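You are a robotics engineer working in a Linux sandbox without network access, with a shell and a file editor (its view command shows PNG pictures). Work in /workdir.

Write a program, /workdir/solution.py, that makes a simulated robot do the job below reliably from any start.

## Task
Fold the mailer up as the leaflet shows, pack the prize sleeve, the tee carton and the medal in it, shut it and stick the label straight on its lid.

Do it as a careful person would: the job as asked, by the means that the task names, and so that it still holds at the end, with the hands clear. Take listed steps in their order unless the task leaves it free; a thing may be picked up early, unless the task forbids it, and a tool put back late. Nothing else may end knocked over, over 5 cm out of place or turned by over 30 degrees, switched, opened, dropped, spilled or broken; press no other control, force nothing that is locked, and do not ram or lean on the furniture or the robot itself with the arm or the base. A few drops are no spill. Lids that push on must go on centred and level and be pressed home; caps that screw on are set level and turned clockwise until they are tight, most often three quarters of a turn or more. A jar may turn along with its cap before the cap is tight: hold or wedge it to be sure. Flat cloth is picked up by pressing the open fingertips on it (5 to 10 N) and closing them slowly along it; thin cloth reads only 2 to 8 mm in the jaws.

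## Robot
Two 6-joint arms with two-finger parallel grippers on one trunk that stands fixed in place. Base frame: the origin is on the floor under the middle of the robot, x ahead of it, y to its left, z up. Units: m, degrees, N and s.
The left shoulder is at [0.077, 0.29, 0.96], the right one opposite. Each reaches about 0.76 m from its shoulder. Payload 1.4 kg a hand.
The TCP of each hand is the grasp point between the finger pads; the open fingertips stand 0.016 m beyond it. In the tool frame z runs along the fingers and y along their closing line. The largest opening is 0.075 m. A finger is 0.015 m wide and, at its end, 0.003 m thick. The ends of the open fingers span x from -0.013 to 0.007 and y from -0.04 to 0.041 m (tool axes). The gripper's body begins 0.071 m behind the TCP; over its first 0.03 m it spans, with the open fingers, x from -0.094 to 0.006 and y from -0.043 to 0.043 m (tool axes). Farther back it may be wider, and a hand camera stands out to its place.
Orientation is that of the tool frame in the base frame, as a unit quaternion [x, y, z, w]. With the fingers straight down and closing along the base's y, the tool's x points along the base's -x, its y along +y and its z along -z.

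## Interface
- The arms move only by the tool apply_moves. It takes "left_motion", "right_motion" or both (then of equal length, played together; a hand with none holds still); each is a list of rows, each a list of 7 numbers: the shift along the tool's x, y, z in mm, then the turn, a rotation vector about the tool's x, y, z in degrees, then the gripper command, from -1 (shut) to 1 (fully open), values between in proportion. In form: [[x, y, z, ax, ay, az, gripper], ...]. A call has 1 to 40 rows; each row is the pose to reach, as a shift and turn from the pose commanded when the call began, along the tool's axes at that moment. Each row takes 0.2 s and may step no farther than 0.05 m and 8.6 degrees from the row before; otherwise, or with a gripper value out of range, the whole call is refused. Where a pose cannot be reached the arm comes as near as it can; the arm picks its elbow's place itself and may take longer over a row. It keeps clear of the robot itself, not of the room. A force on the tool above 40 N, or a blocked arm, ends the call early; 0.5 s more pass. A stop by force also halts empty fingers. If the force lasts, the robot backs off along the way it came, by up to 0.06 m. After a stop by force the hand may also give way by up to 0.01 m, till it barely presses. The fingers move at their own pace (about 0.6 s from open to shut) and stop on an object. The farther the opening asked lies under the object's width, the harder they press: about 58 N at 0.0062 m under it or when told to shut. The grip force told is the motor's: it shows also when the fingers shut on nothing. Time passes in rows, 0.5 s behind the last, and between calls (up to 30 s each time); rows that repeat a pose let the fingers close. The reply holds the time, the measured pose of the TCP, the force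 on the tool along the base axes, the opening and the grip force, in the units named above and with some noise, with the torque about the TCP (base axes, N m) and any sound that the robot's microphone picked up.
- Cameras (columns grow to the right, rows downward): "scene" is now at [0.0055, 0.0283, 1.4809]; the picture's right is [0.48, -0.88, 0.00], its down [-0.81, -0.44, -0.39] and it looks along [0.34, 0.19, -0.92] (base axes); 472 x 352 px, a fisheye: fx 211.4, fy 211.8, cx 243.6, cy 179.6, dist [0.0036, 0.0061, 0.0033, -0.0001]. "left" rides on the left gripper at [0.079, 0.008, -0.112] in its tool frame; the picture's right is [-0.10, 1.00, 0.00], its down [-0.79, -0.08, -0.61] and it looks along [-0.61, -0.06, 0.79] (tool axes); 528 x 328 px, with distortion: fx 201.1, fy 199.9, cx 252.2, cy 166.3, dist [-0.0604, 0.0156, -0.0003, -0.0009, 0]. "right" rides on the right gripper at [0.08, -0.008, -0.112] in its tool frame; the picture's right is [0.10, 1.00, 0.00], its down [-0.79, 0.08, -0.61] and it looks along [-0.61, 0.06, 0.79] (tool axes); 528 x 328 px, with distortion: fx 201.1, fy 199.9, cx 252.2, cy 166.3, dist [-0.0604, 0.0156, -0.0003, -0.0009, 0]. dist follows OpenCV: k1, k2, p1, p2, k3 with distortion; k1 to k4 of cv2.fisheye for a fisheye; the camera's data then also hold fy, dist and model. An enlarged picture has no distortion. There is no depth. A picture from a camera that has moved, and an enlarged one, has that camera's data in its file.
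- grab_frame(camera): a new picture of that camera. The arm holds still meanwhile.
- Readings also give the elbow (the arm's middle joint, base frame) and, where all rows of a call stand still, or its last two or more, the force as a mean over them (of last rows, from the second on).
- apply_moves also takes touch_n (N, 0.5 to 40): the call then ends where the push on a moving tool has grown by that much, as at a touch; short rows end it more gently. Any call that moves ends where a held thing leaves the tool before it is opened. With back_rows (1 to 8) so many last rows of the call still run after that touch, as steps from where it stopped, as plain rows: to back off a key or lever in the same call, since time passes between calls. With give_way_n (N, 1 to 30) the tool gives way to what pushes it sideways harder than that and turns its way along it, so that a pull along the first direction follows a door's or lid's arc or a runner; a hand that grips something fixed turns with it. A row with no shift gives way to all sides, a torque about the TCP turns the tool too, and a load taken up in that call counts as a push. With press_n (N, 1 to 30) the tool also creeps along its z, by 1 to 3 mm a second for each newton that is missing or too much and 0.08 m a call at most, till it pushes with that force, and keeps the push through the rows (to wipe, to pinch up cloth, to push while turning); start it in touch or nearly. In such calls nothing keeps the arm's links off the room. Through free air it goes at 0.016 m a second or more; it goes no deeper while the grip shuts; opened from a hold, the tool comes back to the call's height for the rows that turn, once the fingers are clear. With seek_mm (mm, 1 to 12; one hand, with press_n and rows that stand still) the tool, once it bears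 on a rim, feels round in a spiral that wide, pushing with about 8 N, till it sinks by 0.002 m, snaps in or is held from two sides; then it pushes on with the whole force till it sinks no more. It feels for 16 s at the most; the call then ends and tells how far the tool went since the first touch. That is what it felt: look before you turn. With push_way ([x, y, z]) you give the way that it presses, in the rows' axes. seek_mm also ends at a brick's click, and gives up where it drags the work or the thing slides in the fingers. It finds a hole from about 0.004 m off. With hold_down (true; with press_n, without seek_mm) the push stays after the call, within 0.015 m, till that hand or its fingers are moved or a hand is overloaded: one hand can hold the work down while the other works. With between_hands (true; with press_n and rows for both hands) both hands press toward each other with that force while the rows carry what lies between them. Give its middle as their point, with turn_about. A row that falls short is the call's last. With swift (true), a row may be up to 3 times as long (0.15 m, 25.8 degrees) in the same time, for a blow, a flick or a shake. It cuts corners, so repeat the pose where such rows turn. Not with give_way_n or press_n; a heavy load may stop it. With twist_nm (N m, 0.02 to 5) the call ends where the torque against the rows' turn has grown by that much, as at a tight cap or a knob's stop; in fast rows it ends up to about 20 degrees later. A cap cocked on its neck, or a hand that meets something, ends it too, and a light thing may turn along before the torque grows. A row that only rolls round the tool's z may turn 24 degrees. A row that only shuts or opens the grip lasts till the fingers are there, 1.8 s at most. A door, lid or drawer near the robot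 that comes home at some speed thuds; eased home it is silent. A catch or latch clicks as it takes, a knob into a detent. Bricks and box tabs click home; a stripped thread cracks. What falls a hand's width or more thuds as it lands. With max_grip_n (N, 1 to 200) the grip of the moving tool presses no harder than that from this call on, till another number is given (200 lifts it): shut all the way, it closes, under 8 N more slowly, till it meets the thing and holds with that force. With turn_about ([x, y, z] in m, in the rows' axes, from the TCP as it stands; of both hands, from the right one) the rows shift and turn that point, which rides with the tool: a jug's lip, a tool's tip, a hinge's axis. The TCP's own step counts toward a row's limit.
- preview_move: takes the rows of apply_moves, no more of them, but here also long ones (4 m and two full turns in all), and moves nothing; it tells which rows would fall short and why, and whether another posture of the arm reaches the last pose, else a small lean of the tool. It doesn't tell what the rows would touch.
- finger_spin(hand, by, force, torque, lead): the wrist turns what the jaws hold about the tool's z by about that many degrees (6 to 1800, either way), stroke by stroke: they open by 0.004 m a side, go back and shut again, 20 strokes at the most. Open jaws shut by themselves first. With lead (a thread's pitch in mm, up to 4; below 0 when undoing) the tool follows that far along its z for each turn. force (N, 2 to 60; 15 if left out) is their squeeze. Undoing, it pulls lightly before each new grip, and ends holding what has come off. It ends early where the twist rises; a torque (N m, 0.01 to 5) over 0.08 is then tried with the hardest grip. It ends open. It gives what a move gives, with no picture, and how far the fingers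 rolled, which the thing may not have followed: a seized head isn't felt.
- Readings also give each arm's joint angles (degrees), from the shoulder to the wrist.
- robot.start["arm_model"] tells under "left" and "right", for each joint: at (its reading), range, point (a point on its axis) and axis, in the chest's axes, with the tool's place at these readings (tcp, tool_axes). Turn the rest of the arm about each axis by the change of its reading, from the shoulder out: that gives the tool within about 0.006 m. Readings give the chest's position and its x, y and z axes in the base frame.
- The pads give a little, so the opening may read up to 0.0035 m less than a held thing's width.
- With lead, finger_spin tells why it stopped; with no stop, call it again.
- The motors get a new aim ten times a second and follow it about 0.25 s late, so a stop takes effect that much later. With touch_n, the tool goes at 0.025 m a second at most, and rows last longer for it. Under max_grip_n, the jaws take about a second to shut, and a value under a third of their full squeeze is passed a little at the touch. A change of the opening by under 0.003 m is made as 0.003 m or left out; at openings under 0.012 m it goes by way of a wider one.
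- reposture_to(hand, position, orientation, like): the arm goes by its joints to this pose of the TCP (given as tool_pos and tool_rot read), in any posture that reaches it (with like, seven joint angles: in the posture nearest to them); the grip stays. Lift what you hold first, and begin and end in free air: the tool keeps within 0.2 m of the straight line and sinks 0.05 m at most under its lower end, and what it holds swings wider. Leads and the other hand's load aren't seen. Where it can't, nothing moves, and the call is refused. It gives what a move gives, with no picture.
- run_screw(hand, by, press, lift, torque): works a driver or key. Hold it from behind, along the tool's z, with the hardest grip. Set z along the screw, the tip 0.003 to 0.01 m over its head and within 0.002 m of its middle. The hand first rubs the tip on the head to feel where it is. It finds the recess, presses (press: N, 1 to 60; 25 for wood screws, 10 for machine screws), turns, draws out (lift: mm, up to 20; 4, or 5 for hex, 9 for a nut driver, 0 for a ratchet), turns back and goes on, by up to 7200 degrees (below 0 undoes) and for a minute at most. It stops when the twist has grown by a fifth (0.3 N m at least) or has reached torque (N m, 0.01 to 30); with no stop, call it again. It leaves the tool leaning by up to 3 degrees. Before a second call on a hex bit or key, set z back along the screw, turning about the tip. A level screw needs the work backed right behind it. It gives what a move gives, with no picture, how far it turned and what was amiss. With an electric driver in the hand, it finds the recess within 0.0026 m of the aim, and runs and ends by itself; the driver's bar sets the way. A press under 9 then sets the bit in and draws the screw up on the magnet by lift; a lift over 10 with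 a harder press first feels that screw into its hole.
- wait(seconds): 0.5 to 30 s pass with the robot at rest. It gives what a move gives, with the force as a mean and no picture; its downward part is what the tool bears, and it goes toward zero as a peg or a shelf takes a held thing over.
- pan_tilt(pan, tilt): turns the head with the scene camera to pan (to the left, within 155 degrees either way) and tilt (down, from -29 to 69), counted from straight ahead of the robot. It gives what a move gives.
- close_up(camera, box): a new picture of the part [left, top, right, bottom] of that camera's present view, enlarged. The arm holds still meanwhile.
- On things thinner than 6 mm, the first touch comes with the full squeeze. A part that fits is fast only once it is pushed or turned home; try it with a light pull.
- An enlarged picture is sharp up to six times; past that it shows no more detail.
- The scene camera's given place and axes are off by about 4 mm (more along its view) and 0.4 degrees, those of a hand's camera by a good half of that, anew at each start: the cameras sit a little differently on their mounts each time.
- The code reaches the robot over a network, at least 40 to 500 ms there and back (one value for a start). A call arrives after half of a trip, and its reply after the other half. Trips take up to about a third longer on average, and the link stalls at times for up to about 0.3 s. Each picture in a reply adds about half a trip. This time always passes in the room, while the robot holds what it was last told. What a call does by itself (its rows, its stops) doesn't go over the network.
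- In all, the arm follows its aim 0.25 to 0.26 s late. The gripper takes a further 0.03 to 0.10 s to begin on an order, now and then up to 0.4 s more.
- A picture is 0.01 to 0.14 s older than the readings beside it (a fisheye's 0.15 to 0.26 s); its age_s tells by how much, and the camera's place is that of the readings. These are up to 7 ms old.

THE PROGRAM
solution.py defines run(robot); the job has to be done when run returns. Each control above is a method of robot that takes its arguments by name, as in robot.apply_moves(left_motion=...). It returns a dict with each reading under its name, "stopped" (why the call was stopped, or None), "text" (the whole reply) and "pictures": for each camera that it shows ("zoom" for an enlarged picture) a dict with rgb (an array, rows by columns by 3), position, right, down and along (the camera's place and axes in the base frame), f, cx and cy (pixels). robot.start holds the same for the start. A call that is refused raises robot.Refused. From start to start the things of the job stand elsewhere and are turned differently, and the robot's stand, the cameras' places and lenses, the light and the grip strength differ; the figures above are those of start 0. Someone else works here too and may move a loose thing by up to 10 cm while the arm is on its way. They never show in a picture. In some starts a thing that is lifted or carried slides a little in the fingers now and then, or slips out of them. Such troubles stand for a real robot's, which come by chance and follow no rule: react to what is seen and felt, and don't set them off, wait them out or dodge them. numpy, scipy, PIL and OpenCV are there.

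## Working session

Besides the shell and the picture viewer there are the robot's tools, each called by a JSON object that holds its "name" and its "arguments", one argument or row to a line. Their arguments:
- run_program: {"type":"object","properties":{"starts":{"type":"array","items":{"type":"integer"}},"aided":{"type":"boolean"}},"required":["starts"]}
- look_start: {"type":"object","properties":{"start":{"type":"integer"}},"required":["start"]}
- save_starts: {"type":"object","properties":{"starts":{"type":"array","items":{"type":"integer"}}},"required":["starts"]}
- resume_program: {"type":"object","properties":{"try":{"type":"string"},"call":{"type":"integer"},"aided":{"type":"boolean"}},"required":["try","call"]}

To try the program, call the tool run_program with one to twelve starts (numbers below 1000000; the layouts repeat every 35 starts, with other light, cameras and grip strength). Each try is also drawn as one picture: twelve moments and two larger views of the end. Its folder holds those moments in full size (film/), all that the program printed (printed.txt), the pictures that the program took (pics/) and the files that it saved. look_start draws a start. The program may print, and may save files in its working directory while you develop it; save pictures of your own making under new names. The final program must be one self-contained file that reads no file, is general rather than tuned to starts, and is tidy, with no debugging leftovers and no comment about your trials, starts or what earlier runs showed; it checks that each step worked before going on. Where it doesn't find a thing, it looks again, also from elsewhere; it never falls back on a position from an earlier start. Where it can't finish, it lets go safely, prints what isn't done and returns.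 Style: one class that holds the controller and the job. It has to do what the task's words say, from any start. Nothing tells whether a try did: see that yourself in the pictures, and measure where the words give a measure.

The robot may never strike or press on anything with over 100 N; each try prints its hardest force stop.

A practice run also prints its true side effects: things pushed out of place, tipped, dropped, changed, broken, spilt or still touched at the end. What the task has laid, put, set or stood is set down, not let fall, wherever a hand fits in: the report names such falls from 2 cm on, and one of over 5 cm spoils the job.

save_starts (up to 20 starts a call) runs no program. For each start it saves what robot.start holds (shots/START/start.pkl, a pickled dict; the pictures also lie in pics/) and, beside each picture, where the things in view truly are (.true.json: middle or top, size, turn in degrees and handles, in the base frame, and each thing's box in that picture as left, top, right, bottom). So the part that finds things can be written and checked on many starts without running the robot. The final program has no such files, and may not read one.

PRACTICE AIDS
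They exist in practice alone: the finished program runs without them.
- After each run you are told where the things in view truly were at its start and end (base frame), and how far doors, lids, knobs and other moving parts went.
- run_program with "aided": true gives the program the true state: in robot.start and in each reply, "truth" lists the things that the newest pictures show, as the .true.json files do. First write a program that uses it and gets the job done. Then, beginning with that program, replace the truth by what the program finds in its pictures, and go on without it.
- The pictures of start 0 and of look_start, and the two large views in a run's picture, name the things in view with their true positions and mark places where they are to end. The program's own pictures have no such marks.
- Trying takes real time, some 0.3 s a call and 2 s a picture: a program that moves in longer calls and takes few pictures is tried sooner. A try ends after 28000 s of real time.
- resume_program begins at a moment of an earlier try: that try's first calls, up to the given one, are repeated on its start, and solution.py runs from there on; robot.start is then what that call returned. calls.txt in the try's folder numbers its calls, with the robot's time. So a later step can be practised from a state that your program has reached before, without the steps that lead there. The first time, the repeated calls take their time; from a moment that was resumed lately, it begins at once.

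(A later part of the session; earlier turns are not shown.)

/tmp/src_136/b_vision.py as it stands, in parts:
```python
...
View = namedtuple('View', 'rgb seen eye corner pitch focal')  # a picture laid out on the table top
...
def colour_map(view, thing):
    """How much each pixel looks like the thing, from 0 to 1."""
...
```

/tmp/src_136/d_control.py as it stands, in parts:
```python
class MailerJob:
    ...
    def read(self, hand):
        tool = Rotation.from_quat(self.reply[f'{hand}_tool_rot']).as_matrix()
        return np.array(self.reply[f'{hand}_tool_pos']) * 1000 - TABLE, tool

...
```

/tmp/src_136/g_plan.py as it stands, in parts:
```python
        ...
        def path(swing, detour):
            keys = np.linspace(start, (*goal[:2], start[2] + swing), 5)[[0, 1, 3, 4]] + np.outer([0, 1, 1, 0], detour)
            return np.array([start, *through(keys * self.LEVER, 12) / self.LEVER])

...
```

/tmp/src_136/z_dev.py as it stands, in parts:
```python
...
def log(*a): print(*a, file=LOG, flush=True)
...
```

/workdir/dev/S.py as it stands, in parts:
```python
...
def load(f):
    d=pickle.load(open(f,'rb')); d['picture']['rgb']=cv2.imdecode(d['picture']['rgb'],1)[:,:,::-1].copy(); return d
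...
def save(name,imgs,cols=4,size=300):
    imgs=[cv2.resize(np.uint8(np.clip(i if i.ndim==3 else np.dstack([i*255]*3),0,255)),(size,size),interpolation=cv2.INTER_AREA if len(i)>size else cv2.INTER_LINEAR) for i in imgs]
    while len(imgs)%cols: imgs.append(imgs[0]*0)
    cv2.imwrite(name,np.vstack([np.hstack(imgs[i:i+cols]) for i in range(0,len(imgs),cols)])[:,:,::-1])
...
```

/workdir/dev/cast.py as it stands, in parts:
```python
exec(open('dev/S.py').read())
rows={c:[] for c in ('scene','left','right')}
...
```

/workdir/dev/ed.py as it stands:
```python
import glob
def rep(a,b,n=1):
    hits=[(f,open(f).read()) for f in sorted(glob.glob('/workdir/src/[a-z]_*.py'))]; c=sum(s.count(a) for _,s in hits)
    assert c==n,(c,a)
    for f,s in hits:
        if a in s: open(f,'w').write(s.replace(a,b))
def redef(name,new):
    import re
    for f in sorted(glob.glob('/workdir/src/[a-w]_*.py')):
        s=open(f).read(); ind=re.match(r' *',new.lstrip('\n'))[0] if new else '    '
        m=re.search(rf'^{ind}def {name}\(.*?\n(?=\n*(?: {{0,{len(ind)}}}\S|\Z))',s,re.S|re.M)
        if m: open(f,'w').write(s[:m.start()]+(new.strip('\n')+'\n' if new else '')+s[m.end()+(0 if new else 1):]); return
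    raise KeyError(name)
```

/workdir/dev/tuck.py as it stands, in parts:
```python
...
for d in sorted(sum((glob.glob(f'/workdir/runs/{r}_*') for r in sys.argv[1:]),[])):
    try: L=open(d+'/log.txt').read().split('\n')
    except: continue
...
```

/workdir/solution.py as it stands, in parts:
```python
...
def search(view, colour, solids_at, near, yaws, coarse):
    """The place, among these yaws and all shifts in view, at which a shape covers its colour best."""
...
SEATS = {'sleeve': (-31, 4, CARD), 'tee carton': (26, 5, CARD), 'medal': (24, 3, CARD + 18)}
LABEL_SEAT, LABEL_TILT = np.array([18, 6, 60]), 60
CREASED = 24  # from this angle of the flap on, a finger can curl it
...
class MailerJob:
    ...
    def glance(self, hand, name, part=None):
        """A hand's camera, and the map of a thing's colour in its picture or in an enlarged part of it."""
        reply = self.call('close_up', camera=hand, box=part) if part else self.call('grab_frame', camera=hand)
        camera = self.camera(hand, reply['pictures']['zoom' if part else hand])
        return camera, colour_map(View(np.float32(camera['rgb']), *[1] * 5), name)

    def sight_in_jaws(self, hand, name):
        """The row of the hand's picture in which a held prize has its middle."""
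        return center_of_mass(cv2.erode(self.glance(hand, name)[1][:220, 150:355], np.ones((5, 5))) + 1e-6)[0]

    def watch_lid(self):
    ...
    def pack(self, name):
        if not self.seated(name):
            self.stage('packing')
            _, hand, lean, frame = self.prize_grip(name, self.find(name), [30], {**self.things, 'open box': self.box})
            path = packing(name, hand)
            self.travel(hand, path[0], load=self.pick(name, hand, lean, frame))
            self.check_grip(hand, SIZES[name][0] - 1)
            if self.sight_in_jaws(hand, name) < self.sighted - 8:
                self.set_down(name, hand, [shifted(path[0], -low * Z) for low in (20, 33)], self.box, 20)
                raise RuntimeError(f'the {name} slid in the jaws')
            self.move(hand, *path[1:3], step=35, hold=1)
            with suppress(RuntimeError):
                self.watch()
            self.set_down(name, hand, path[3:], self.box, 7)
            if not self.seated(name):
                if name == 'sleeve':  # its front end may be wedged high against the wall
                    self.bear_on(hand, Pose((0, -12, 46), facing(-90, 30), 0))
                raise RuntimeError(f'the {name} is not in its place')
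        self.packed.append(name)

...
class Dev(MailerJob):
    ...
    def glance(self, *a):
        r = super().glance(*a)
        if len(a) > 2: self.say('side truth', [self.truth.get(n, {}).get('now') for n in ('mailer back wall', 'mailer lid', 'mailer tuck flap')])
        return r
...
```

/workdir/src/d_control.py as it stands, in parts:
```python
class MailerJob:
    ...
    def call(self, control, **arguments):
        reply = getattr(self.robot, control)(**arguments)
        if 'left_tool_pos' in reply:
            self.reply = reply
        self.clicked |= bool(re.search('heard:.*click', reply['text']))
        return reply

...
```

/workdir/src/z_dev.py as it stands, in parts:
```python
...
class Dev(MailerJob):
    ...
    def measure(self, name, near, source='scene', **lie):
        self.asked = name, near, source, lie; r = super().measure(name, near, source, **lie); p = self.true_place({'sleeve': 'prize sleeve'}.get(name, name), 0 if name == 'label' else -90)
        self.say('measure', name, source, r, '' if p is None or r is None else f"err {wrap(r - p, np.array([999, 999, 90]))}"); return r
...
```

View /tmp/a.png

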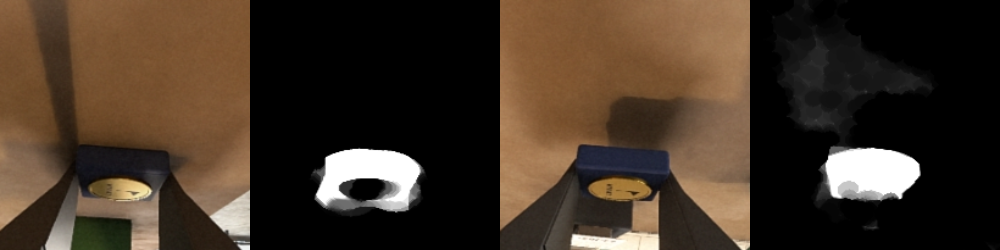

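```bash
cd /workdir; cat > /tmp/t7.py <<'E'
exec(open('dev/S.py').read())
out=[]
for d in sorted(glob.glob('runs/1[0-3]*_start*')):
    if not os.path.exists(d+'/log.txt'): continue
    prev=None
    for m in re.finditer(r'\[(\d+) \d+s\] sight (sleeve|tee carton|medal) (\S+) ?(\S*)',open(d+'/log.txt').read()):
        f=f'{d}/p_{int(m[1]):04d}.pkl'
        if not os.path.exists(f): continue
        p=load(f); c=colour_map(View(np.float32(p['picture']['rgb']),*[1]*5),m[2])
        a=center_of_mass(cv2.erode(c[:220,150:355],np.ones((5,5)))+1e-6)[0]
        b=np.argmax(np.sum(c[:220,150:355]>0.7,1)>25)
        h=p['source']; t=p['truth'].get({'sleeve':'prize sleeve'}.get(m[2],m[2]))
        dz=(t['centre'][2]-p['reply'][h+'_tool_pos'][2])*1000 if t else 0
        if m[4] and prev: out.append((d[5:].replace('start',''),m[2][0],round(a-prev[0]),int(b-prev[1]),round(dz-prev[2]),t and t['tilt']))
        prev=a,b,dz
print(len(out))
for o in out:
    if abs(o[2])>5 or abs(o[3])>5 or abs(o[4])>3 or (o[5] or 0)>5: print(o)
for n in 'stm': x=np.array([o[3] for o in out if o[1]==n]); print(n,np.percentile(x,[0,5,50,95,100]))
E
python3 /tmp/t7.py
```

```text
171
('108_155', 't', -16, -21, 12, 0)
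('108_155', 's', -17, -38, -11, 0)
('108_155', 't', 14, 36, 9, 0)
('108_156', 'm', 0, 28, -5, 0)
('108_156', 'm', 28, 31, -9, 0)
('108_158', 'm', 26, 27, 13, 0)
('108_159', 'm', 22, 21, -2, 0)
('108_160', 'm', 12, 13, -7, 0)
('108_160', 'm', 0, 0, 7, 1)
('108_161', 'm', 20, 20, 14, 0)
('108_162', 's', 48, -73, -5, 0)
('108_162', 's', -64, 60, -6, 0)
('108_162', 's', 62, -59, 5, 0)
('108_162', 'm', 11, 26, 0, 0)
('108_162', 'm', 13, 0, 3, 0)
('108_162', 'm', -7, -8, -4, 0)
('108_163', 'm', 16, 16, 5, 0)
('109_167', 'm', -6, -3, -4, 2)
('109_169', 't', 1, -2, 4, 1)
('110_157', 's', -3, -1, 10, 3)
('110_166', 'm', -1, 0, 6, 1)
('130_177', 't', -15, -10, -15, 14)
('130_177', 't', 8, 0, 0, 0)
('130_180', 'm', -6, 0, -3, 0)
('130_182', 't', -24, -1, -1, 1)
('134_178', 'm', -2, 0, -10, 0)
('135_188', 't', 0, 0, -4, 1)
('136_195', 'm', 0, -2, 6, 1)
('136_197', 's', -8, -1, 1, 1)
('136_197', 't', -29, 0, -1, 0)
('136_197', 't', 6, -1, -1, 0)
('136_197', 'm', 16, -4, 0, 1)
('136_198', 's', -8, -4, -2, 4)
('136_198', 't', -7, 0, -4, 4)
('136_199', 'm', -17, -1, -2, 0)
('136_199', 'm', -18, -1, 0, 1)
('136_199', 'm', -20, -1, 0, 1)
('136_200', 'm', 1, 125, -1, 1)
('136_203', 't', -6, 0, -1, 1)
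s [-73.  -14.2  -1.    1.   60. ]
t [-21.   -1.4   0.    1.   36. ]
m [ -8.   -1.8   0.   26.8 125. ]
```

```bash
cd /workdir; sed -i "s|b=np.argmax(np.sum(c\[:220,150:355\]>0.7,1)>25)|S=cv2.connectedComponentsWithStats(np.uint8(c[:220,150:355]>0.7))[2]; b=max(S[1:],key=lambda s:s[4],default=S[0])[1]|; s|runs/1\[0-3\]\*_start\*|runs/1[013][0-79]_start*|; s|if abs(o\[2\])>5 or abs(o\[3\])>5 or abs(o\[4\])>3 or|if abs(o[3])>2 or|" /tmp/t7.py; python3 /tmp/t7.py; grep -n "center_of_mass" src/[a-w]_*.py | cut -c1-140
```

```text
147
('109_166', 's', -5, -3, -1, 2)
('109_167', 'm', -6, -3, -4, 2)
('130_177', 't', -15, -9, -15, 14)
('135_190', 's', 0, -3, 0, 2)
('135_193', 's', -5, -3, -1, 3)
('136_197', 'm', 16, -3, 0, 1)
('136_198', 's', -8, -4, -2, 4)
('136_200', 'm', 1, 124, -1, 1)
s [-4. -3. -1.  0.  0.]
t [-9.  -1.6  0.   0.   1. ]
m [ -3.   -1.6   0.    1.  124. ]
src/a_base.py:15:from scipy.ndimage import binary_fill_holes, center_of_mass, distance_transform_edt, map_coordinates
src/f_look.py:94:        return center_of_mass(cv2.erode(self.glance(hand, name)[1][:220, 150:355], np.ones((5, 5))) + 1e-6)[0]
```

```bash
cd /workdir; cat > /tmp/t6.py <<'E'
exec(open('dev/S.py').read())
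imgs=[]
for p in re.findall(r'\[(\d+) \d+s\] sight medal',open('runs/136_start200/log.txt').read())[-2:]:
    d=load(f'runs/136_start200/p_{int(p):04d}.pkl'); rgb=d['picture']['rgb']
    c=colour_map(View(np.float32(rgb),*[1]*5),'medal'); imgs+=[rgb[:220,150:355],c[:220,150:355]]
save('/tmp/a.png',imgs,size=220)
E
python3 /tmp/t6.py
```

```text
(no output)
```

View /tmp/a.png

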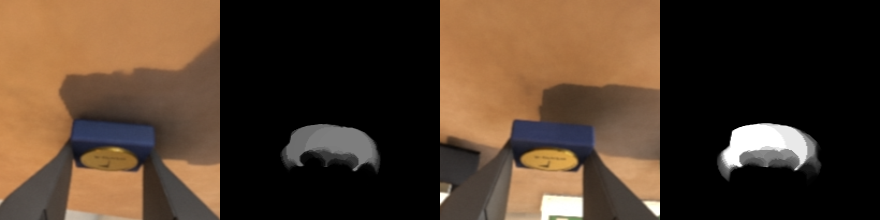

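```bash
cd /workdir; sed -i "s|c\[:220,150:355\]>0.7))|c[:220,150:355]>=0.7*c[:220,150:355].max()))|" /tmp/t7.py; python3 /tmp/t7.py | tail -6; python3 - <<'E'
exec(open('dev/ed.py').read())
rep('''        """The row of the hand's picture in which a held prize has its middle."""
        return center_of_mass(cv2.erode(self.glance(hand, name)[1][:220, 150:355], np.ones((5, 5))) + 1e-6)[0]
''','''        """The row of the hand's picture in which a held prize has its far edge."""
        colour = self.glance(hand, name)[1][:220, 150:355]
        patches = cv2.connectedComponentsWithStats(np.uint8(colour >= 0.7 * colour.max()))[2][1:]
        return patches[patches[:, cv2.CC_STAT_AREA].argmax(), cv2.CC_STAT_TOP]
''')
rep("binary_fill_holes, center_of_mass, distance","binary_fill_holes, distance")
rep("< self.sighted - 8:","< self.sighted - 5:")
rep("np.array([18, 6, 60])","np.array([18, 2, 60])")
E
cat src/[a-w]_*.py > solution.py; rm -rf /tmp/src_137; cp -r src /tmp/src_137; wc solution.py; python3 -m pyflakes solution.py 2>&1 | head; python3 - <<'E'
import ast,re,collections
s=open('/workdir/solution.py').read(); t=ast.parse(s)
names=[n.name for n in ast.walk(t) if isinstance(n,(ast.FunctionDef,ast.ClassDef))]+[x.id for n in t.body if isinstance(n,ast.Assign) for g in n.targets for x in ast.walk(g) if isinstance(x,ast.Name)]+[a.asname or a.name for n in t.body if isinstance(n,(ast.Import,ast.ImportFrom)) for a in n.names]
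c=collections.Counter(re.findall(r'\w+',s)); print('unused',[n for n in names if c[n]<2])
print('longest',max(map(len,s.split('\n'))), [l.strip()[:90] for l in s.split('\n') if re.search(r'truth|open\(|pickle|print\(|trial|\bstart \d|debug',l)])
E
sed -n 1,20p solution.py
```

```text
('135_193', 's', -5, -3, -1, 3)
('136_197', 'm', 16, -3, 0, 1)
('136_198', 's', -8, -4, -2, 4)
s [-4. -3. -1.  0.  0.]
t [-9.  -1.6  0.   0.   1. ]
m [-3.  -1.6  0.   1.   2. ]
 1834 12390 99012 solution.py
python3.13: No module named pyflakes
unused ['__init__']
longest 141 ['def best(trials, coarse):', 'return max(trials, key=lambda trial: np.sum(vote * render(view, mailer_solids(place, trial', '- sum(min(abs(trial[name] - expected[name]), 40) for name in doubts) * 2)', 'folds = best([dict(expected, **dict(zip(doubts, trial))) for trial in product(*(angles(nam', "def reopen(self, hand='right'):", 'self.reopen()', 'print(f\'Gave up {name}: {trouble}. Not done: {", ".join(list(steps)[index:])}.\')', "print(', but '.join(['The mailer is folded, packed, shut and labelled', *self.flaws]) + '."]
"""Fold up the mailer, pack the three prizes, shut the lid and stick the label on it.

Lengths are in mm and angles in degrees; world axes are the base's, with z counted from the table top.
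A place is (x, y, yaw) on the table. Hand poses are given in the frame of a place as the right hand needs
them, and are mirrored in x for the left hand.
"""
import re
from collections import namedtuple
from contextlib import suppress
from functools import partial
from itertools import product

import cv2
import numpy as np
from scipy.ndimage import binary_fill_holes, distance_transform_edt, map_coordinates
from scipy.optimize import lsq_linear
from scipy.spatial import cKDTree
from scipy.spatial.transform import Rotation

HANDS = ('left', 'right')
```

```bash
cd /workdir; sed -i 's/\btrials\b/options/g; s/\btrial\b/option/g' src/b_vision.py; cat src/[a-w]_*.py > solution.py; python3 -c "import solution" && rm -rf /tmp/src_137 __pycache__ && cp -r src /tmp/src_137; md5sum solution.py
```

```text
33cec16a04821c2268e35e202d14d225  solution.py
```

{"name": "run_program", "arguments": {
  "starts": [312,313,314,315,316,317,318,319,320,321,322,332]
}}

```text
start 312: the program ran to its end; ended at 1303 s after 548 calls; force stops 0; side effects: none; picture: runs/137_start312/film.png
truly, at the start (base frame, m): mailer middle [0.452, 0.106, 0.741], turned -113.0 degrees; prize sleeve middle [0.486, 0.448, 0.761], turned 21.0 degrees; mailer inside top [0.456, 0.104, 0.743], turned -113.0 degrees; tee carton middle [0.409, 0.311, 0.749], turned -16.0 degrees; medal middle [0.468, -0.217, 0.749], turned 93.0 degrees; label middle [0.566, -0.185, 0.804], turned -78.0 degrees; mailer left front ear middle [0.421, 0.228, 0.741], turned to -0.0 degrees (shut 90.0, open 0.0); mailer front wall middle [0.381, 0.135, 0.741], turned to 0.0 degrees (shut 90.0, open 0.0); mailer left outer wall middle [0.496, 0.209, 0.741], turned to -0.0 degrees (shut 90.0, open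 0.0); mailer left wall top middle [0.508, 0.238, 0.741], turned to -0.0 degrees (shut 90.0, open 0.0); mailer right front ear middle [0.343, 0.042, 0.741], turned to -0.0 degrees (shut 90.0, open 0.0); mailer left inner wall middle [0.52, 0.267, 0.741], turned to -0.0 degrees (shut 90.0, open 0.0); mailer left back ear middle [0.562, 0.169, 0.741], turned to 0.0 degrees (shut 90.0, open 0.0); mailer right outer wall middle [0.409, 0.002, 0.741], turned to -0.0 degrees (shut 90.0, open 0.0); mailer back wall middle [0.524, 0.075, 0.741], turned to -0.0 degrees (shut 90.0, open 0.0); mailer right wall top middle [0.397, -0.027, 0.741], turned to -0.0 degrees (shut 90.0, open 0.0)
truly, at the end (base frame, m): mailer middle [0.411, -0.026, 0.741], turned -96.0 degrees; prize sleeve middle [0.416, 0.008, 0.764], turned -7.0 degrees; tee carton middle [0.41, -0.052, 0.752], turned -6.0 degrees; label middle [0.412, -0.046, 0.798], turned -96.0 degrees; mailer right wall top middle [0.403, -0.106, 0.798], turned to 94.7 degrees (shut 90.0, open 0.0); mailer right front ear middle [0.375, -0.103, 0.769], turned to 89.4 degrees (shut 90.0, open 0.0); mailer right outer wall middle [0.402, -0.109, 0.77], turned to 89.5 degrees (shut 90.0, open 0.0); mailer right inner wall middle [0.403, -0.102, 0.77], turned to 84.5 degrees (shut 90.0, open 0.0); mailer right lid wing middle [0.405, -0.098, 0.776], turned to 88.9 degrees (shut 90.0, open 0.0)
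truly, parts that move: mailer left front ear turns from 90 (shut) to 0 (open) degrees: -0 at the start, -24.1 to 144.9 on the way, 89.4 at the end; mailer front wall turns from 90 (shut) to 0 (open) degrees: 0 at the start, 0 to 146.8 on the way, 89.1 at the end; mailer left outer wall turns from 90 (shut) to 0 (open) degrees: -0 at the start, -3.2 to 90.4 on the way, 89.5 at the end; mailer left wall top turns from 90 (shut) to 0 (open) degrees: -0 at the start, -0.3 to 102.2 on the way, 94.8 at the end; mailer right front ear turns from 90 (shut) to 0 (open) degrees: -0 at the start, -24.1 to 145.1 on the way, 89.4 at the end; mailer left inner wall turns from 90 (shut) to 0 (open) degrees: -0 at the start, -0.1 to 108.8 on the way, 84.5 at the end; mailer left back ear turns from 90 (shut) to 0 (open) degrees: 0 at the start, -1.6 to 137.8 on the way, 89.4 at the end; mailer right outer wall turns from 90 (shut) to 0 (open) degrees: -0 at the start, -0.1 to 90.4 on the way, 89.5 at the end
The mailer is folded, packed, shut and labelled.

start 313: the program ran to its end; ended at 1220 s after 543 calls; force stops 0; side effects: none; picture: runs/137_start313/film.png
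truly, at the start (base frame, m): mailer middle [0.386, 0.065, 0.741], turned -110.0 degrees; prize sleeve middle [0.59, 0.218, 0.761], turned -58.0 degrees; mailer inside top [0.39, 0.063, 0.743], turned -110.0 degrees; tee carton middle [0.336, 0.38, 0.749], turned -19.0 degrees; medal middle [0.33, -0.277, 0.749], turned -27.0 degrees; label middle [0.413, -0.256, 0.804], turned -67.0 degrees; mailer right inner wall middle [0.326, -0.1, 0.741], turned to -0.0 degrees (shut 90.0, open 0.0); mailer right wall top middle [0.337, -0.071, 0.741], turned to -0.0 degrees (shut 90.0, open 0.0); mailer right outer wall middle [0.348, -0.041, 0.741], turned to -0.0 degrees (shut 90.0, open 0.0); mailer left front ear middle [0.349, 0.186, 0.741], turned to -0.0 degrees (shut 90.0, open 0.0); mailer front wall middle [0.313, 0.091, 0.741], turned to 0.0 degrees (shut 90.0, open 0.0); mailer right front ear middle [0.28, -0.004, 0.741], turned to -0.0 degrees (shut 90.0, open 0.0); mailer right back ear middle [0.423, -0.056, 0.741], turned to 0.0 degrees (shut 90.0, open 0.0); label block middle [0.438, -0.245, 0.772], turned -67.0 degrees; mailer left outer wall middle [0.424, 0.17, 0.741], turned to -0.0 degrees (shut 90.0, open 0.0); mailer left wall top middle [0.435, 0.2, 0.741], turned to -0.0 degrees (shut 90.0, open 0.0)
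truly, at the end (base frame, m): mailer middle [0.409, 0.042, 0.741], turned -80.0 degrees; prize sleeve middle [0.405, 0.078, 0.764], turned 8.0 degrees; tee carton middle [0.417, 0.019, 0.752], turned 10.0 degrees; label middle [0.423, 0.022, 0.798], turned -80.0 degrees; label block middle [0.438, -0.245, 0.772], turned -67.0 degrees; mailer left wall top middle [0.396, 0.121, 0.798], turned to 94.7 degrees (shut 90.0, open 0.0); mailer left front ear middle [0.368, 0.116, 0.769], turned to 89.4 degrees (shut 90.0, open 0.0); mailer left outer wall middle [0.395, 0.124, 0.77], turned to 89.5 degrees (shut 90.0, open 0.0); mailer left inner wall middle [0.396, 0.117, 0.77], turned to 84.5 degrees (shut 90.0, open 0.0); mailer left lid wing middle [0.398, 0.113, 0.776], turned to 88.9 degrees (shut 90.0, open 0.0)
truly, parts that move: mailer right inner wall turns from 90 (shut) to 0 (open) degrees: -0 at the start, -0.1 to 110.8 on the way, 85.4 at the end; mailer right wall top turns from 90 (shut) to 0 (open) degrees: -0 at the start, -0.3 to 98.3 on the way, 93.9 at the end; mailer right outer wall turns from 90 (shut) to 0 (open) degrees: -0 at the start, -0.1 to 90.4 on the way, 89.5 at the end; mailer left front ear turns from 90 (shut) to 0 (open) degrees: -0 at the start, -24 to 145.2 on the way, 89.4 at the end; mailer front wall turns from 90 (shut) to 0 (open) degrees: 0 at the start, 0 to 146.7 on the way, 89.1 at the end; mailer right front ear turns from 90 (shut) to 0 (open) degrees: -0 at the start, -24 to 144.1 on the way, 89.4 at the end; mailer right back ear turns from 90 (shut) to 0 (open) degrees: 0 at the start, -1.4 to 138 on the way, 89.4 at the end; mailer left outer wall turns from 90 (shut) to 0 (open) degrees: -0 at the start, -2.2 to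 90.4 on the way, 89.5 at the end
The mailer is folded, packed, shut and labelled.

start 314: the program ran to its end; ended at 1369 s after 604 calls; force stops 0; side effects: none; picture: runs/137_start314/film.png
truly, at the start (base frame, m): mailer middle [0.456, 0.008, 0.741], turned -56.0 degrees; prize sleeve middle [0.383, 0.268, 0.761], turned 103.0 degrees; mailer inside top [0.459, 0.01, 0.743], turned -56.0 degrees; tee carton middle [0.547, 0.297, 0.749], turned -50.0 degrees; medal middle [0.4, -0.306, 0.749], turned 105.0 degrees; label middle [0.566, -0.238, 0.804], turned -69.0 degrees; mailer front wall middle [0.392, -0.036, 0.741], turned to 0.0 degrees (shut 90.0, open 0.0); mailer right front ear middle [0.451, -0.119, 0.741], turned to -0.0 degrees (shut 90.0, open 0.0); mailer left front ear middle [0.336, 0.048, 0.741], turned to -0.0 degrees (shut 90.0, open 0.0); mailer right outer wall middle [0.519, -0.084, 0.741], turned to -0.0 degrees (shut 90.0, open 0.0); mailer left outer wall middle [0.393, 0.1, 0.741], turned to -0.0 degrees (shut 90.0, open 0.0); mailer right wall top middle [0.537, -0.111, 0.741], turned to -0.0 degrees (shut 90.0, open 0.0); mailer left wall top middle [0.375, 0.126, 0.741], turned to -0.0 degrees (shut 90.0, open 0.0); mailer right inner wall middle [0.555, -0.136, 0.741], turned to -0.0 degrees (shut 90.0, open 0.0); mailer back wall middle [0.52, 0.052, 0.741], turned to -0.0 degrees (shut 90.0, open 0.0); mailer left inner wall middle [0.357, 0.152, 0.741], turned to -0.0 degrees (shut 90.0, open 0.0)
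truly, at the end (base frame, m): mailer middle [0.441, -0.087, 0.741], turned -115.0 degrees; prize sleeve middle [0.457, -0.055, 0.764], turned 156.0 degrees; mailer inside top [0.444, -0.088, 0.743], turned -115.0 degrees; tee carton middle [0.433, -0.111, 0.752], turned -24.0 degrees; medal middle [0.436, -0.112, 0.77], turned 155.0 degrees; label middle [0.566, -0.238, 0.804], turned -69.0 degrees; mailer right lid wing middle [0.462, -0.198, 0.845], turned to 0.6 degrees (shut 90.0, open 0.0); mailer right wall top middle [0.407, -0.16, 0.8], turned to 70.5 degrees (shut 90.0, open 0.0); mailer right outer wall middle [0.406, -0.163, 0.77], turned to 89.8 degrees (shut 90.0, open 0.0); mailer right front ear middle [0.381, -0.148, 0.769], turned to 89.4 degrees (shut 90.0, open 0.0); mailer right inner wall middle [0.409, -0.156, 0.773], turned to 108.4 degrees (shut 90.0, open 0.0); mailer right back ear middle [0.437, -0.173, 0.772], turned to 89.4 degrees (shut 90.0, open 0.0); mailer tuck flap middle [0.512, -0.119, 0.916], turned to -0.0 degrees (shut 90.0, open 0.0)
truly, parts that move: mailer front wall turns from 90 (shut) to 0 (open) degrees: 0 at the start, 0 to 147 on the way, 87.9 at the end; mailer right front ear turns from 90 (shut) to 0 (open) degrees: -0 at the start, -24.7 to 144.8 on the way, 89.4 at the end; mailer left front ear turns from 90 (shut) to 0 (open) degrees: -0 at the start, -24.7 to 144.6 on the way, 85 at the end; mailer right outer wall turns from 90 (shut) to 0 (open) degrees: -0 at the start, -2.1 to 90.5 on the way, 89.8 at the end; mailer left outer wall turns from 90 (shut) to 0 (open) degrees: -0 at the start, -1.5 to 90.4 on the way, 40.6 at the end; mailer right wall top turns from 90 (shut) to 0 (open) degrees: -0 at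 the start, -0.2 to 94.6 on the way, 70.5 at the end; mailer left wall top turns from 90 (shut) to 0 (open) degrees: -0 at the start, -0 to 98.1 on the way, 56.6 at the end; mailer right inner wall turns from 90 (shut) to 0 (open) degrees: -0 at the start, -0 to 121.5 on the way, 108.4 at the end
Gave up folding the left wing: the mailer was moved. Not done: folding the left wing, folding the right wing, folding the flap, shutting the lid, laying the label on, pressing the label down.

start 315: the program ran to its end; ended at 1343 s after 577 calls; force stops 0; side effects: none; picture: runs/137_start315/film.png
truly, at the start (base frame, m): mailer middle [0.488, -0.029, 0.741], turned 128.0 degrees; prize sleeve middle [0.713, 0.239, 0.761], turned 170.0 degrees; mailer inside top [0.485, -0.032, 0.743], turned 128.0 degrees; tee carton middle [0.38, 0.276, 0.749], turned 98.0 degrees; medal middle [0.486, -0.264, 0.749], turned 179.0 degrees; label middle [0.644, -0.265, 0.804], turned -62.0 degrees; mailer left lid wing middle [0.425, -0.197, 0.741], turned to 0.0 degrees (shut 90.0, open 0.0); mailer right inner wall middle [0.38, 0.108, 0.741], turned to -0.0 degrees (shut 90.0, open 0.0); mailer tuck flap middle [0.311, -0.169, 0.741], turned to -0.0 degrees (shut 90.0, open 0.0); mailer lid middle [0.368, -0.125, 0.741], turned to -0.0 degrees (shut 90.0, open 0.0); mailer right wall top middle [0.399, 0.083, 0.741], turned to -0.0 degrees (shut 90.0, open 0.0); mailer right outer wall middle [0.419, 0.058, 0.741], turned to -0.0 degrees (shut 90.0, open 0.0); mailer left back ear middle [0.491, -0.156, 0.741], turned to 0.0 degrees (shut 90.0, open 0.0); mailer back wall middle [0.427, -0.078, 0.741], turned to -0.0 degrees (shut 90.0, open 0.0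); mailer right front ear middle [0.485, 0.097, 0.741], turned to -0.0 degrees (shut 90.0, open 0.0); mailer right lid wing middle [0.31, -0.052, 0.741], turned to 0.0 degrees (shut 90.0, open 0.0)
truly, at the end (base frame, m): mailer middle [0.401, 0.004, 0.741], turned -89.0 degrees; prize sleeve middle [0.403, 0.039, 0.764], turned -180.0 degrees; mailer inside top [0.405, 0.004, 0.743], turned -89.0 degrees; tee carton middle [0.407, -0.02, 0.752], turned -179.0 degrees; label middle [0.403, -0.016, 0.798], turned -88.0 degrees; mailer left wall top middle [0.4, 0.084, 0.798], turned to 94.7 degrees (shut 90.0, open 0.0); mailer left front ear middle [0.372, 0.083, 0.769], turned to 89.4 degrees (shut 90.0, open 0.0); mailer left outer wall middle [0.4, 0.087, 0.77], turned to 89.5 degrees (shut 90.0, open 0.0)
truly, parts that move: mailer left lid wing turns from 90 (shut) to 0 (open) degrees: 0 at the start, -23.8 to 144.5 on the way, 88.9 at the end; mailer right inner wall turns from 90 (shut) to 0 (open) degrees: -0 at the start, -0 to 111.3 on the way, 84.5 at the end; mailer tuck flap turns from 90 (shut) to 0 (open) degrees: -0 at the start, -9.8 to 136.8 on the way, 88.1 at the end; mailer lid turns from 90 (shut) to 0 (open) degrees: -0 at the start, -2.7 to 91.5 on the way, 91.4 at the end; mailer right wall top turns from 90 (shut) to 0 (open) degrees: -0 at the start, -0.2 to 98.9 on the way, 94.7 at the end; mailer right outer wall turns from 90 (shut) to 0 (open) degrees: -0 at the start, -1.5 to 90.4 on the way, 89.5 at the end; mailer left back ear turns from 90 (shut) to 0 (open) degrees: 0 at the start, -2.3 to 137.8 on the way, 89.4 at the end; mailer back wall turns from 90 (shut) to 0 (open) degrees: -0 at the start, -0 to 137.7 on the way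, 91.3 at the end
The mailer is folded, packed, shut and labelled.

start 316: the program ran to its end; ended at 1265 s after 508 calls; force stops 0; side effects: none; picture: runs/137_start316/film.png
truly, at the start (base frame, m): mailer middle [0.472, -0.141, 0.741], turned -121.0 degrees; prize sleeve middle [0.574, 0.139, 0.761], turned -54.0 degrees; mailer inside top [0.475, -0.144, 0.743], turned -121.0 degrees; tee carton middle [0.494, 0.311, 0.749], turned 155.0 degrees; medal middle [0.396, -0.404, 0.749], turned -145.0 degrees; label middle [0.596, -0.368, 0.804], turned -115.0 degrees; mailer right inner wall middle [0.381, -0.291, 0.741], turned to -0.0 degrees (shut 90.0, open 0.0); mailer right wall top middle [0.397, -0.264, 0.741], turned to -0.0 degrees (shut 90.0, open 0.0); mailer right outer wall middle [0.414, -0.237, 0.741], turned to -0.0 degrees (shut 90.0, open 0.0); mailer right front ear middle [0.354, -0.188, 0.741], turned to -0.0 degrees (shut 90.0, open 0.0); mailer right back ear middle [0.484, -0.267, 0.741], turned to 0.0 degrees (shut 90.0, open 0.0); mailer right lid wing middle [0.555, -0.301, 0.741], turned to 0.0 degrees (shut 90.0, open 0.0)
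truly, at the end (base frame, m): mailer middle [0.395, 0.001, 0.741], turned -92.0 degrees; prize sleeve middle [0.398, 0.037, 0.764], turned -2.0 degrees; mailer inside top [0.399, 0.001, 0.743], turned -92.0 degrees; tee carton middle [0.4, -0.024, 0.752], turned 178.0 degrees; label middle [0.399, -0.018, 0.798], turned -91.0 degrees; mailer right wall top middle [0.393, -0.079, 0.798], turned to 94.7 degrees (shut 90.0, open 0.0); mailer right front ear middle [0.364, -0.078, 0.769], turned to 89.4 degrees (shut 90.0, open 0.0); mailer left wall top middle [0.398, 0.081, 0.798], turned to 94.7 degrees (shut 90.0, open 0.0); mailer right outer wall middle [0.392, -0.082, 0.77], turned to 89.5 degrees (shut 90.0, open 0.0); mailer left front ear middle [0.369, 0.082, 0.769], turned to 89.4 degrees (shut 90.0, open 0.0); label block middle [0.621, -0.38, 0.772], turned -115.0 degrees
truly, parts that move: mailer right inner wall turns from 90 (shut) to 0 (open) degrees: -0 at the start, -0.3 to 105.2 on the way, 84.5 at the end; mailer right wall top turns from 90 (shut) to 0 (open) degrees: -0 at the start, -0.2 to 98.7 on the way, 94.7 at the end; mailer right outer wall turns from 90 (shut) to 0 (open) degrees: -0 at the start, -0.1 to 90.4 on the way, 89.5 at the end; mailer right front ear turns from 90 (shut) to 0 (open) degrees: -0 at the start, -25.8 to 145.2 on the way, 89.4 at the end; mailer right back ear turns from 90 (shut) to 0 (open) degrees: 0 at the start, -1.3 to 137.2 on the way, 89.4 at the end; mailer right lid wing turns from 90 (shut) to 0 (open) degrees: 0 at the start, -0.2 to 144.6 on the way, 88.9 at the end; mailer left front ear turns from 90 (shut) to 0 (open) degrees: -0 at the start, -25.8 to 144.2 on the way, 89.4 at the end; mailer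 front wall turns from 90 (shut) to 0 (open) degrees: 0 at the start, 0 to 147.3 on the way, 89.1 at the end
The mailer is folded, packed, shut and labelled.

start 317: the program ran to its end; ended at 1451 s after 558 calls; force stops 0; side effects: none; picture: runs/137_start317/film.png
truly, at the start (base frame, m): mailer middle [0.343, -0.037, 0.741], turned -121.0 degrees; prize sleeve middle [0.496, 0.195, 0.761], turned 161.0 degrees; mailer inside top [0.347, -0.039, 0.743], turned -121.0 degrees; tee carton middle [0.365, 0.202, 0.749], turned -77.0 degrees; medal middle [0.357, -0.313, 0.749], turned -132.0 degrees; label middle [0.505, -0.273, 0.804], turned -113.0 degrees; mailer right back ear middle [0.357, -0.163, 0.741], turned to 0.0 degrees (shut 90.0, open 0.0); mailer left front ear middle [0.329, 0.089, 0.741], turned to -0.0 degrees (shut 90.0, open 0.0); mailer right lid wing middle [0.428, -0.195, 0.741], turned to 0.0 degrees (shut 90.0, open 0.0); mailer right outer wall middle [0.286, -0.133, 0.741], turned to -0.0 degrees (shut 90.0, open 0.0); mailer right wall top middle [0.27, -0.161, 0.741], turned to -0.0 degrees (shut 90.0, open 0.0); mailer back wall middle [0.41, -0.076, 0.741], turned to -0.0 degrees (shut 90.0, open 0.0); mailer right inner wall middle [0.254, -0.187, 0.741], turned to -0.0 degrees (shut 90.0, open 0.0); mailer left outer wall middle [0.4, 0.06, 0.741], turned to -0.0 degrees (shut 90.0, open 0.0); mailer left wall top middle [0.417, 0.087, 0.741], turned to -0.0 degrees (shut 90.0, open 0.0); mailer front wall middle [0.277, 0.003, 0.741], turned to 0.0 degrees (shut 90.0, open 0.0)
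truly, at the end (base frame, m): mailer middle [0.41, 0.033, 0.741], turned -80.0 degrees; prize sleeve middle [0.406, 0.067, 0.764], turned -170.0 degrees; tee carton middle [0.42, 0.009, 0.752], turned 9.0 degrees; label middle [0.415, 0.017, 0.798], turned -79.0 degrees; mailer left wall top middle [0.396, 0.112, 0.798], turned to 94.7 degrees (shut 90.0, open 0.0); label block middle [0.531, -0.283, 0.772], turned -113.0 degrees; mailer left front ear middle [0.368, 0.107, 0.769], turned to 89.4 degrees (shut 90.0, open 0.0); mailer left outer wall middle [0.395, 0.116, 0.77], turned to 89.5 degrees (shut 90.0, open 0.0); mailer left inner wall middle [0.396, 0.108, 0.77], turned to 84.5 degrees (shut 90.0, open 0.0); mailer left lid wing middle [0.398, 0.105, 0.776], turned to 88.9 degrees (shut 90.0, open 0.0)
truly, parts that move: mailer right back ear turns from 90 (shut) to 0 (open) degrees: 0 at the start, -1.3 to 137.4 on the way, 89.4 at the end; mailer left front ear turns from 90 (shut) to 0 (open) degrees: -0 at the start, -25.1 to 144.9 on the way, 89.4 at the end; mailer right lid wing turns from 90 (shut) to 0 (open) degrees: 0 at the start, -0.1 to 144.4 on the way, 88.9 at the end; mailer right outer wall turns from 90 (shut) to 0 (open) degrees: -0 at the start, -0.3 to 90.4 on the way, 89.5 at the end; mailer right wall top turns from 90 (shut) to 0 (open) degrees: -0 at the start, -0.2 to 98.7 on the way, 94.7 at the end; mailer back wall turns from 90 (shut) to 0 (open) degrees: -0 at the start, -0.1 to 137 on the way, 91.3 at the end; mailer right inner wall turns from 90 (shut) to 0 (open) degrees: -0 at the start, -0.1 to 108.8 on the way, 84.5 at the end; mailer left outer wall turns from 90 (shut) to 0 (open) degrees: -0 at the start, -2.7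 to 90.4 on the way, 89.5 at the end
The mailer is folded, packed, shut and labelled.

start 318: the program ran to its end; ended at 1271 s after 548 calls; force stops 0; side effects: none; picture: runs/137_start318/film.png
truly, at the start (base frame, m): mailer middle [0.353, -0.045, 0.741], turned -68.0 degrees; prize sleeve middle [0.523, 0.247, 0.761], turned -86.0 degrees; mailer inside top [0.357, -0.043, 0.743], turned -68.0 degrees; tee carton middle [0.343, 0.263, 0.749], turned 36.0 degrees; medal middle [0.25, -0.315, 0.749], turned -64.0 degrees; label middle [0.401, -0.306, 0.804], turned -83.0 degrees; mailer left wall top middle [0.299, 0.088, 0.741], turned to -0.0 degrees (shut 90.0, open 0.0); mailer left inner wall middle [0.287, 0.117, 0.741], turned to -0.0 degrees (shut 90.0, open 0.0); mailer right front ear middle [0.321, -0.167, 0.741], turned to -0.0 degrees (shut 90.0, open 0.0); mailer left outer wall middle [0.311, 0.059, 0.741], turned to -0.0 degrees (shut 90.0, open 0.0); mailer right outer wall middle [0.395, -0.148, 0.741], turned to -0.0 degrees (shut 90.0, open 0.0); mailer right wall top middle [0.407, -0.178, 0.741], turned to -0.0 degrees (shut 90.0, open 0.0); mailer left back ear middle [0.385, 0.078, 0.741], turned to 0.0 degrees (shut 90.0, open 0.0); mailer right inner wall middle [0.419, -0.207, 0.741], turned to -0.0 degrees (shut 90.0, open 0.0); label block middle [0.429, -0.303, 0.772], turned -83.0 degrees; mailer left front ear middle [0.244, 0.02, 0.741], turned to -0.0 degrees (shut 90.0, open 0.0)
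truly, at the end (base frame, m): mailer middle [0.407, 0.02, 0.741], turned -88.0 degrees; prize sleeve middle [0.408, 0.057, 0.764], turned 2.0 degrees; tee carton middle [0.411, -0.004, 0.752], turned 2.0 degrees; label middle [0.408, 0.0, 0.798], turned -87.0 degrees; label block middle [0.429, -0.303, 0.772], turned -84.0 degrees; mailer left wall top middle [0.404, 0.1, 0.798], turned to 94.7 degrees (shut 90.0, open 0.0); mailer left front ear middle [0.376, 0.099, 0.769], turned to 89.4 degrees (shut 90.0, open 0.0); mailer left outer wall middle [0.404, 0.103, 0.77], turned to 89.5 degrees (shut 90.0, open 0.0); mailer left inner wall middle [0.404, 0.096, 0.77], turned to 84.5 degrees (shut 90.0, open 0.0); mailer left lid wing middle [0.406, 0.092, 0.776], turned to 88.9 degrees (shut 90.0, open 0.0)
truly, parts that move: mailer left wall top turns from 90 (shut) to 0 (open) degrees: -0 at the start, -0.7 to 98.8 on the way, 94.7 at the end; mailer left inner wall turns from 90 (shut) to 0 (open) degrees: -0 at the start, -0.1 to 109.1 on the way, 84.5 at the end; mailer right front ear turns from 90 (shut) to 0 (open) degrees: -0 at the start, -22.8 to 144 on the way, 89.4 at the end; mailer left outer wall turns from 90 (shut) to 0 (open) degrees: -0 at the start, -3.6 to 90.4 on the way, 89.5 at the end; mailer right outer wall turns from 90 (shut) to 0 (open) degrees: -0 at the start, -0.6 to 90.4 on the way, 89.5 at the end; mailer right wall top turns from 90 (shut) to 0 (open) degrees: -0 at the start, -0.9 to 98.2 on the way, 94.7 at the end; mailer left back ear turns from 90 (shut) to 0 (open) degrees: 0 at the start, -1.4 to 137.6 on the way, 89.4 at the end; mailer right inner wall turns from 90 (shut) to 0 (open) degrees: -0 at the start, -0 to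 110.9 on the way, 84.5 at the end
The mailer is folded, packed, shut and labelled.

start 319: the program ran to its end; ended at 1299 s after 544 calls; force stops 0; side effects: none; picture: runs/137_start319/film.png
truly, at the start (base frame, m): mailer middle [0.458, 0.077, 0.741], turned -84.0 degrees; prize sleeve middle [0.502, 0.413, 0.761], turned -88.0 degrees; mailer inside top [0.462, 0.078, 0.743], turned -84.0 degrees; tee carton middle [0.37, 0.348, 0.749], turned -21.0 degrees; medal middle [0.412, -0.292, 0.749], turned -82.0 degrees; label middle [0.573, -0.186, 0.804], turned -121.0 degrees; mailer left inner wall middle [0.44, 0.251, 0.741], turned to -0.0 degrees (shut 90.0, open 0.0); mailer left wall top middle [0.443, 0.22, 0.741], turned to -0.0 degrees (shut 90.0, open 0.0); mailer right front ear middle [0.393, -0.031, 0.741], turned to -0.0 degrees (shut 90.0, open 0.0); mailer left front ear middle [0.372, 0.17, 0.741], turned to -0.0 degrees (shut 90.0, open 0.0); mailer left outer wall middle [0.446, 0.189, 0.741], turned to -0.0 degrees (shut 90.0, open 0.0); mailer right inner wall middle [0.476, -0.097, 0.741], turned to -0.0 degrees (shut 90.0, open 0.0); mailer right wall top middle [0.473, -0.066, 0.741], turned to -0.0 degrees (shut 90.0, open 0.0); mailer right outer wall middle [0.469, -0.034, 0.741], turned to -0.0 degrees (shut 90.0, open 0.0); mailer left back ear middle [0.523, 0.186, 0.741], turned to 0.0 degrees (shut 90.0, open 0.0); mailer front wall middle [0.381, 0.069, 0.741], turned to 0.0 degrees (shut 90.0, open 0.0)
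truly, at the end (base frame, m): mailer middle [0.416, 0.016, 0.741], turned -87.0 degrees; prize sleeve middle [0.417, 0.051, 0.764], turned -178.0 degrees; tee carton middle [0.42, -0.009, 0.752], turned 3.0 degrees; label middle [0.419, -0.001, 0.798], turned -87.0 degrees; mailer left wall top middle [0.412, 0.096, 0.798], turned to 94.7 degrees (shut 90.0, open 0.0); mailer left front ear middle [0.384, 0.095, 0.769], turned to 89.4 degrees (shut 90.0, open 0.0); mailer left outer wall middle [0.412, 0.099, 0.77], turned to 89.5 degrees (shut 90.0, open 0.0)
truly, parts that move: mailer left inner wall turns from 90 (shut) to 0 (open) degrees: -0 at the start, -0 to 109.8 on the way, 84.5 at the end; mailer left wall top turns from 90 (shut) to 0 (open) degrees: -0 at the start, -0.2 to 98.9 on the way, 94.7 at the end; mailer right front ear turns from 90 (shut) to 0 (open) degrees: -0 at the start, -25.7 to 144.7 on the way, 89.4 at the end; mailer left front ear turns from 90 (shut) to 0 (open) degrees: -0 at the start, -25.7 to 144.6 on the way, 89.4 at the end; mailer left outer wall turns from 90 (shut) to 0 (open) degrees: -0 at the start, -2.4 to 90.4 on the way, 89.5 at the end; mailer right inner wall turns from 90 (shut) to 0 (open) degrees: -0 at the start, -0.1 to 110.6 on the way, 84.5 at the end; mailer right wall top turns from 90 (shut) to 0 (open) degrees: -0 at the start, -0.2 to 99.7 on the way, 94.7 at the end; mailer right outer wall turns from 90 (shut) to 0 (open) degrees: -0 at the start, -2.9 to 90.4 on the way, 89.5 at the end
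The mailer is folded, packed, shut and labelled.

start 320: the program ran to its end; ended at 1254 s after 526 calls; force stops 0; side effects: none; picture: runs/137_start320/film.png
truly, at the start (base frame, m): mailer middle [0.444, -0.029, 0.741], turned -118.0 degrees; prize sleeve middle [0.468, 0.28, 0.761], turned 95.0 degrees; mailer inside top [0.447, -0.03, 0.743], turned -118.0 degrees; tee carton middle [0.581, 0.204, 0.749], turned 141.0 degrees; medal middle [0.439, -0.367, 0.749], turned 32.0 degrees; label middle [0.519, -0.357, 0.804], turned -74.0 degrees; mailer front wall middle [0.375, 0.007, 0.741], turned to 0.0 degrees (shut 90.0, open 0.0); mailer left front ear middle [0.423, 0.096, 0.741], turned to -0.0 degrees (shut 90.0, open 0.0); mailer right front ear middle [0.329, -0.083, 0.741], turned to -0.0 degrees (shut 90.0, open 0.0); mailer left outer wall middle [0.496, 0.071, 0.741], turned to -0.0 degrees (shut 90.0, open 0.0); mailer left wall top middle [0.511, 0.099, 0.741], turned to -0.0 degrees (shut 90.0, open 0.0); mailer right inner wall middle [0.362, -0.183, 0.741], turned to -0.0 degrees (shut 90.0, open 0.0); mailer right wall top middle [0.377, -0.156, 0.741], turned to -0.0 degrees (shut 90.0, open 0.0); mailer right outer wall middle [0.391, -0.128, 0.741], turned to -0.0 degrees (shut 90.0, open 0.0); mailer left inner wall middle [0.525, 0.126, 0.741], turned to -0.0 degrees (shut 90.0, open 0.0); mailer right back ear middle [0.464, -0.153, 0.741], turned to 0.0 degrees (shut 90.0, open 0.0)
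truly, at the end (base frame, m): mailer middle [0.408, 0.018, 0.741], turned -88.0 degrees; prize sleeve middle [0.409, 0.054, 0.764], turned -179.0 degrees; tee carton middle [0.412, -0.006, 0.752], turned -178.0 degrees; label middle [0.412, -0.004, 0.798], turned -88.0 degrees; label block middle [0.546, -0.349, 0.772], turned -74.0 degrees; mailer left wall top middle [0.406, 0.098, 0.798], turned to 94.8 degrees (shut 90.0, open 0.0); mailer left front ear middle [0.378, 0.097, 0.769], turned to 89.4 degrees (shut 90.0, open 0.0); mailer left outer wall middle [0.406, 0.102, 0.77], turned to 89.5 degrees (shut 90.0, open 0.0); mailer left inner wall middle [0.406, 0.094, 0.77], turned to 84.5 degrees (shut 90.0, open 0.0); mailer left lid wing middle [0.407, 0.09, 0.776], turned to 88.9 degrees (shut 90.0, open 0.0)
truly, parts that move: mailer front wall turns from 90 (shut) to 0 (open) degrees: 0 at the start, 0 to 147.5 on the way, 89.1 at the end; mailer left front ear turns from 90 (shut) to 0 (open) degrees: -0 at the start, -26.3 to 144.5 on the way, 89.4 at the end; mailer right front ear turns from 90 (shut) to 0 (open) degrees: -0 at the start, -26.3 to 146.5 on the way, 89.4 at the end; mailer left outer wall turns from 90 (shut) to 0 (open) degrees: -0 at the start, -2.7 to 90.4 on the way, 89.5 at the end; mailer left wall top turns from 90 (shut) to 0 (open) degrees: -0 at the start, -0 to 98.6 on the way, 94.8 at the end; mailer right inner wall turns from 90 (shut) to 0 (open) degrees: -0 at the start, -0 to 110.2 on the way, 84.8 at the end; mailer right wall top turns from 90 (shut) to 0 (open) degrees: -0 at the start, -0.2 to 98.5 on the way, 94.5 at the end; mailer right outer wall turns from 90 (shut) to 0 (open) degrees: -0 at the start, -0.1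 to 90.4 on the way, 89.5 at the end
The mailer is folded, packed, shut and labelled.

start 321: the program ran to its end; ended at 1204 s after 531 calls; force stops 0; side effects: none; picture: runs/137_start321/film.png
truly, at the start (base frame, m): mailer middle [0.338, -0.056, 0.741], turned -104.0 degrees; prize sleeve middle [0.489, 0.182, 0.761], turned 120.0 degrees; mailer inside top [0.342, -0.057, 0.743], turned -104.0 degrees; tee carton middle [0.308, 0.23, 0.749], turned -32.0 degrees; medal middle [0.355, -0.381, 0.749], turned -11.0 degrees; label middle [0.586, -0.265, 0.804], turned -62.0 degrees; mailer right outer wall middle [0.311, -0.165, 0.741], turned to -0.0 degrees (shut 90.0, open 0.0); mailer right wall top middle [0.303, -0.196, 0.741], turned to -0.0 degrees (shut 90.0, open 0.0); mailer right front ear middle [0.24, -0.136, 0.741], turned to -0.0 degrees (shut 90.0, open 0.0); mailer left front ear middle [0.289, 0.06, 0.741], turned to -0.0 degrees (shut 90.0, open 0.0); mailer right inner wall middle [0.296, -0.226, 0.741], turned to -0.0 degrees (shut 90.0, open 0.0); mailer right back ear middle [0.387, -0.173, 0.741], turned to 0.0 degrees (shut 90.0, open 0.0); mailer front wall middle [0.263, -0.037, 0.741], turned to 0.0 degrees (shut 90.0, open 0.0); mailer left outer wall middle [0.366, 0.052, 0.741], turned to -0.0 degrees (shut 90.0, open 0.0); mailer left wall top middle [0.373, 0.083, 0.741], turned to -0.0 degrees (shut 90.0, open 0.0); mailer left inner wall middle [0.381, 0.113, 0.741], turned to -0.0 degrees (shut 90.0, open 0.0)
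truly, at the end (base frame, m): mailer middle [0.4, -0.005, 0.741], turned -91.0 degrees; prize sleeve middle [0.403, 0.029, 0.764], turned 179.0 degrees; tee carton middle [0.403, -0.031, 0.752], turned -1.0 degrees; label middle [0.4, -0.025, 0.798], turned -92.0 degrees; mailer right wall top middle [0.398, -0.086, 0.798], turned to 94.7 degrees (shut 90.0, open 0.0)
truly, parts that move: mailer right outer wall turns from 90 (shut) to 0 (open) degrees: -0 at the start, -0.1 to 90.4 on the way, 89.5 at the end; mailer right wall top turns from 90 (shut) to 0 (open) degrees: -0 at the start, -0.4 to 99 on the way, 94.7 at the end; mailer right front ear turns from 90 (shut) to 0 (open) degrees: -0 at the start, -25.5 to 144.3 on the way, 89.4 at the end; mailer left front ear turns from 90 (shut) to 0 (open) degrees: -0 at the start, -25.5 to 145.2 on the way, 89.4 at the end; mailer right inner wall turns from 90 (shut) to 0 (open) degrees: -0 at the start, -0.1 to 110.2 on the way, 84.5 at the end; mailer right back ear turns from 90 (shut) to 0 (open) degrees: 0 at the start, -1.4 to 137.5 on the way, 89.4 at the end; mailer front wall turns from 90 (shut) to 0 (open) degrees: 0 at the start, 0 to 147.2 on the way, 89.1 at the end; mailer left outer wall turns from 90 (shut) to 0 (open) degrees: -0 at the start, -1.4 to 90.4 on the way, 89.5 at the end
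The mailer is folded, packed, shut and labelled.

start 322: the program ran to its end; ended at 1327 s after 560 calls; force stops 0; side effects: none; picture: runs/137_start322/film.png
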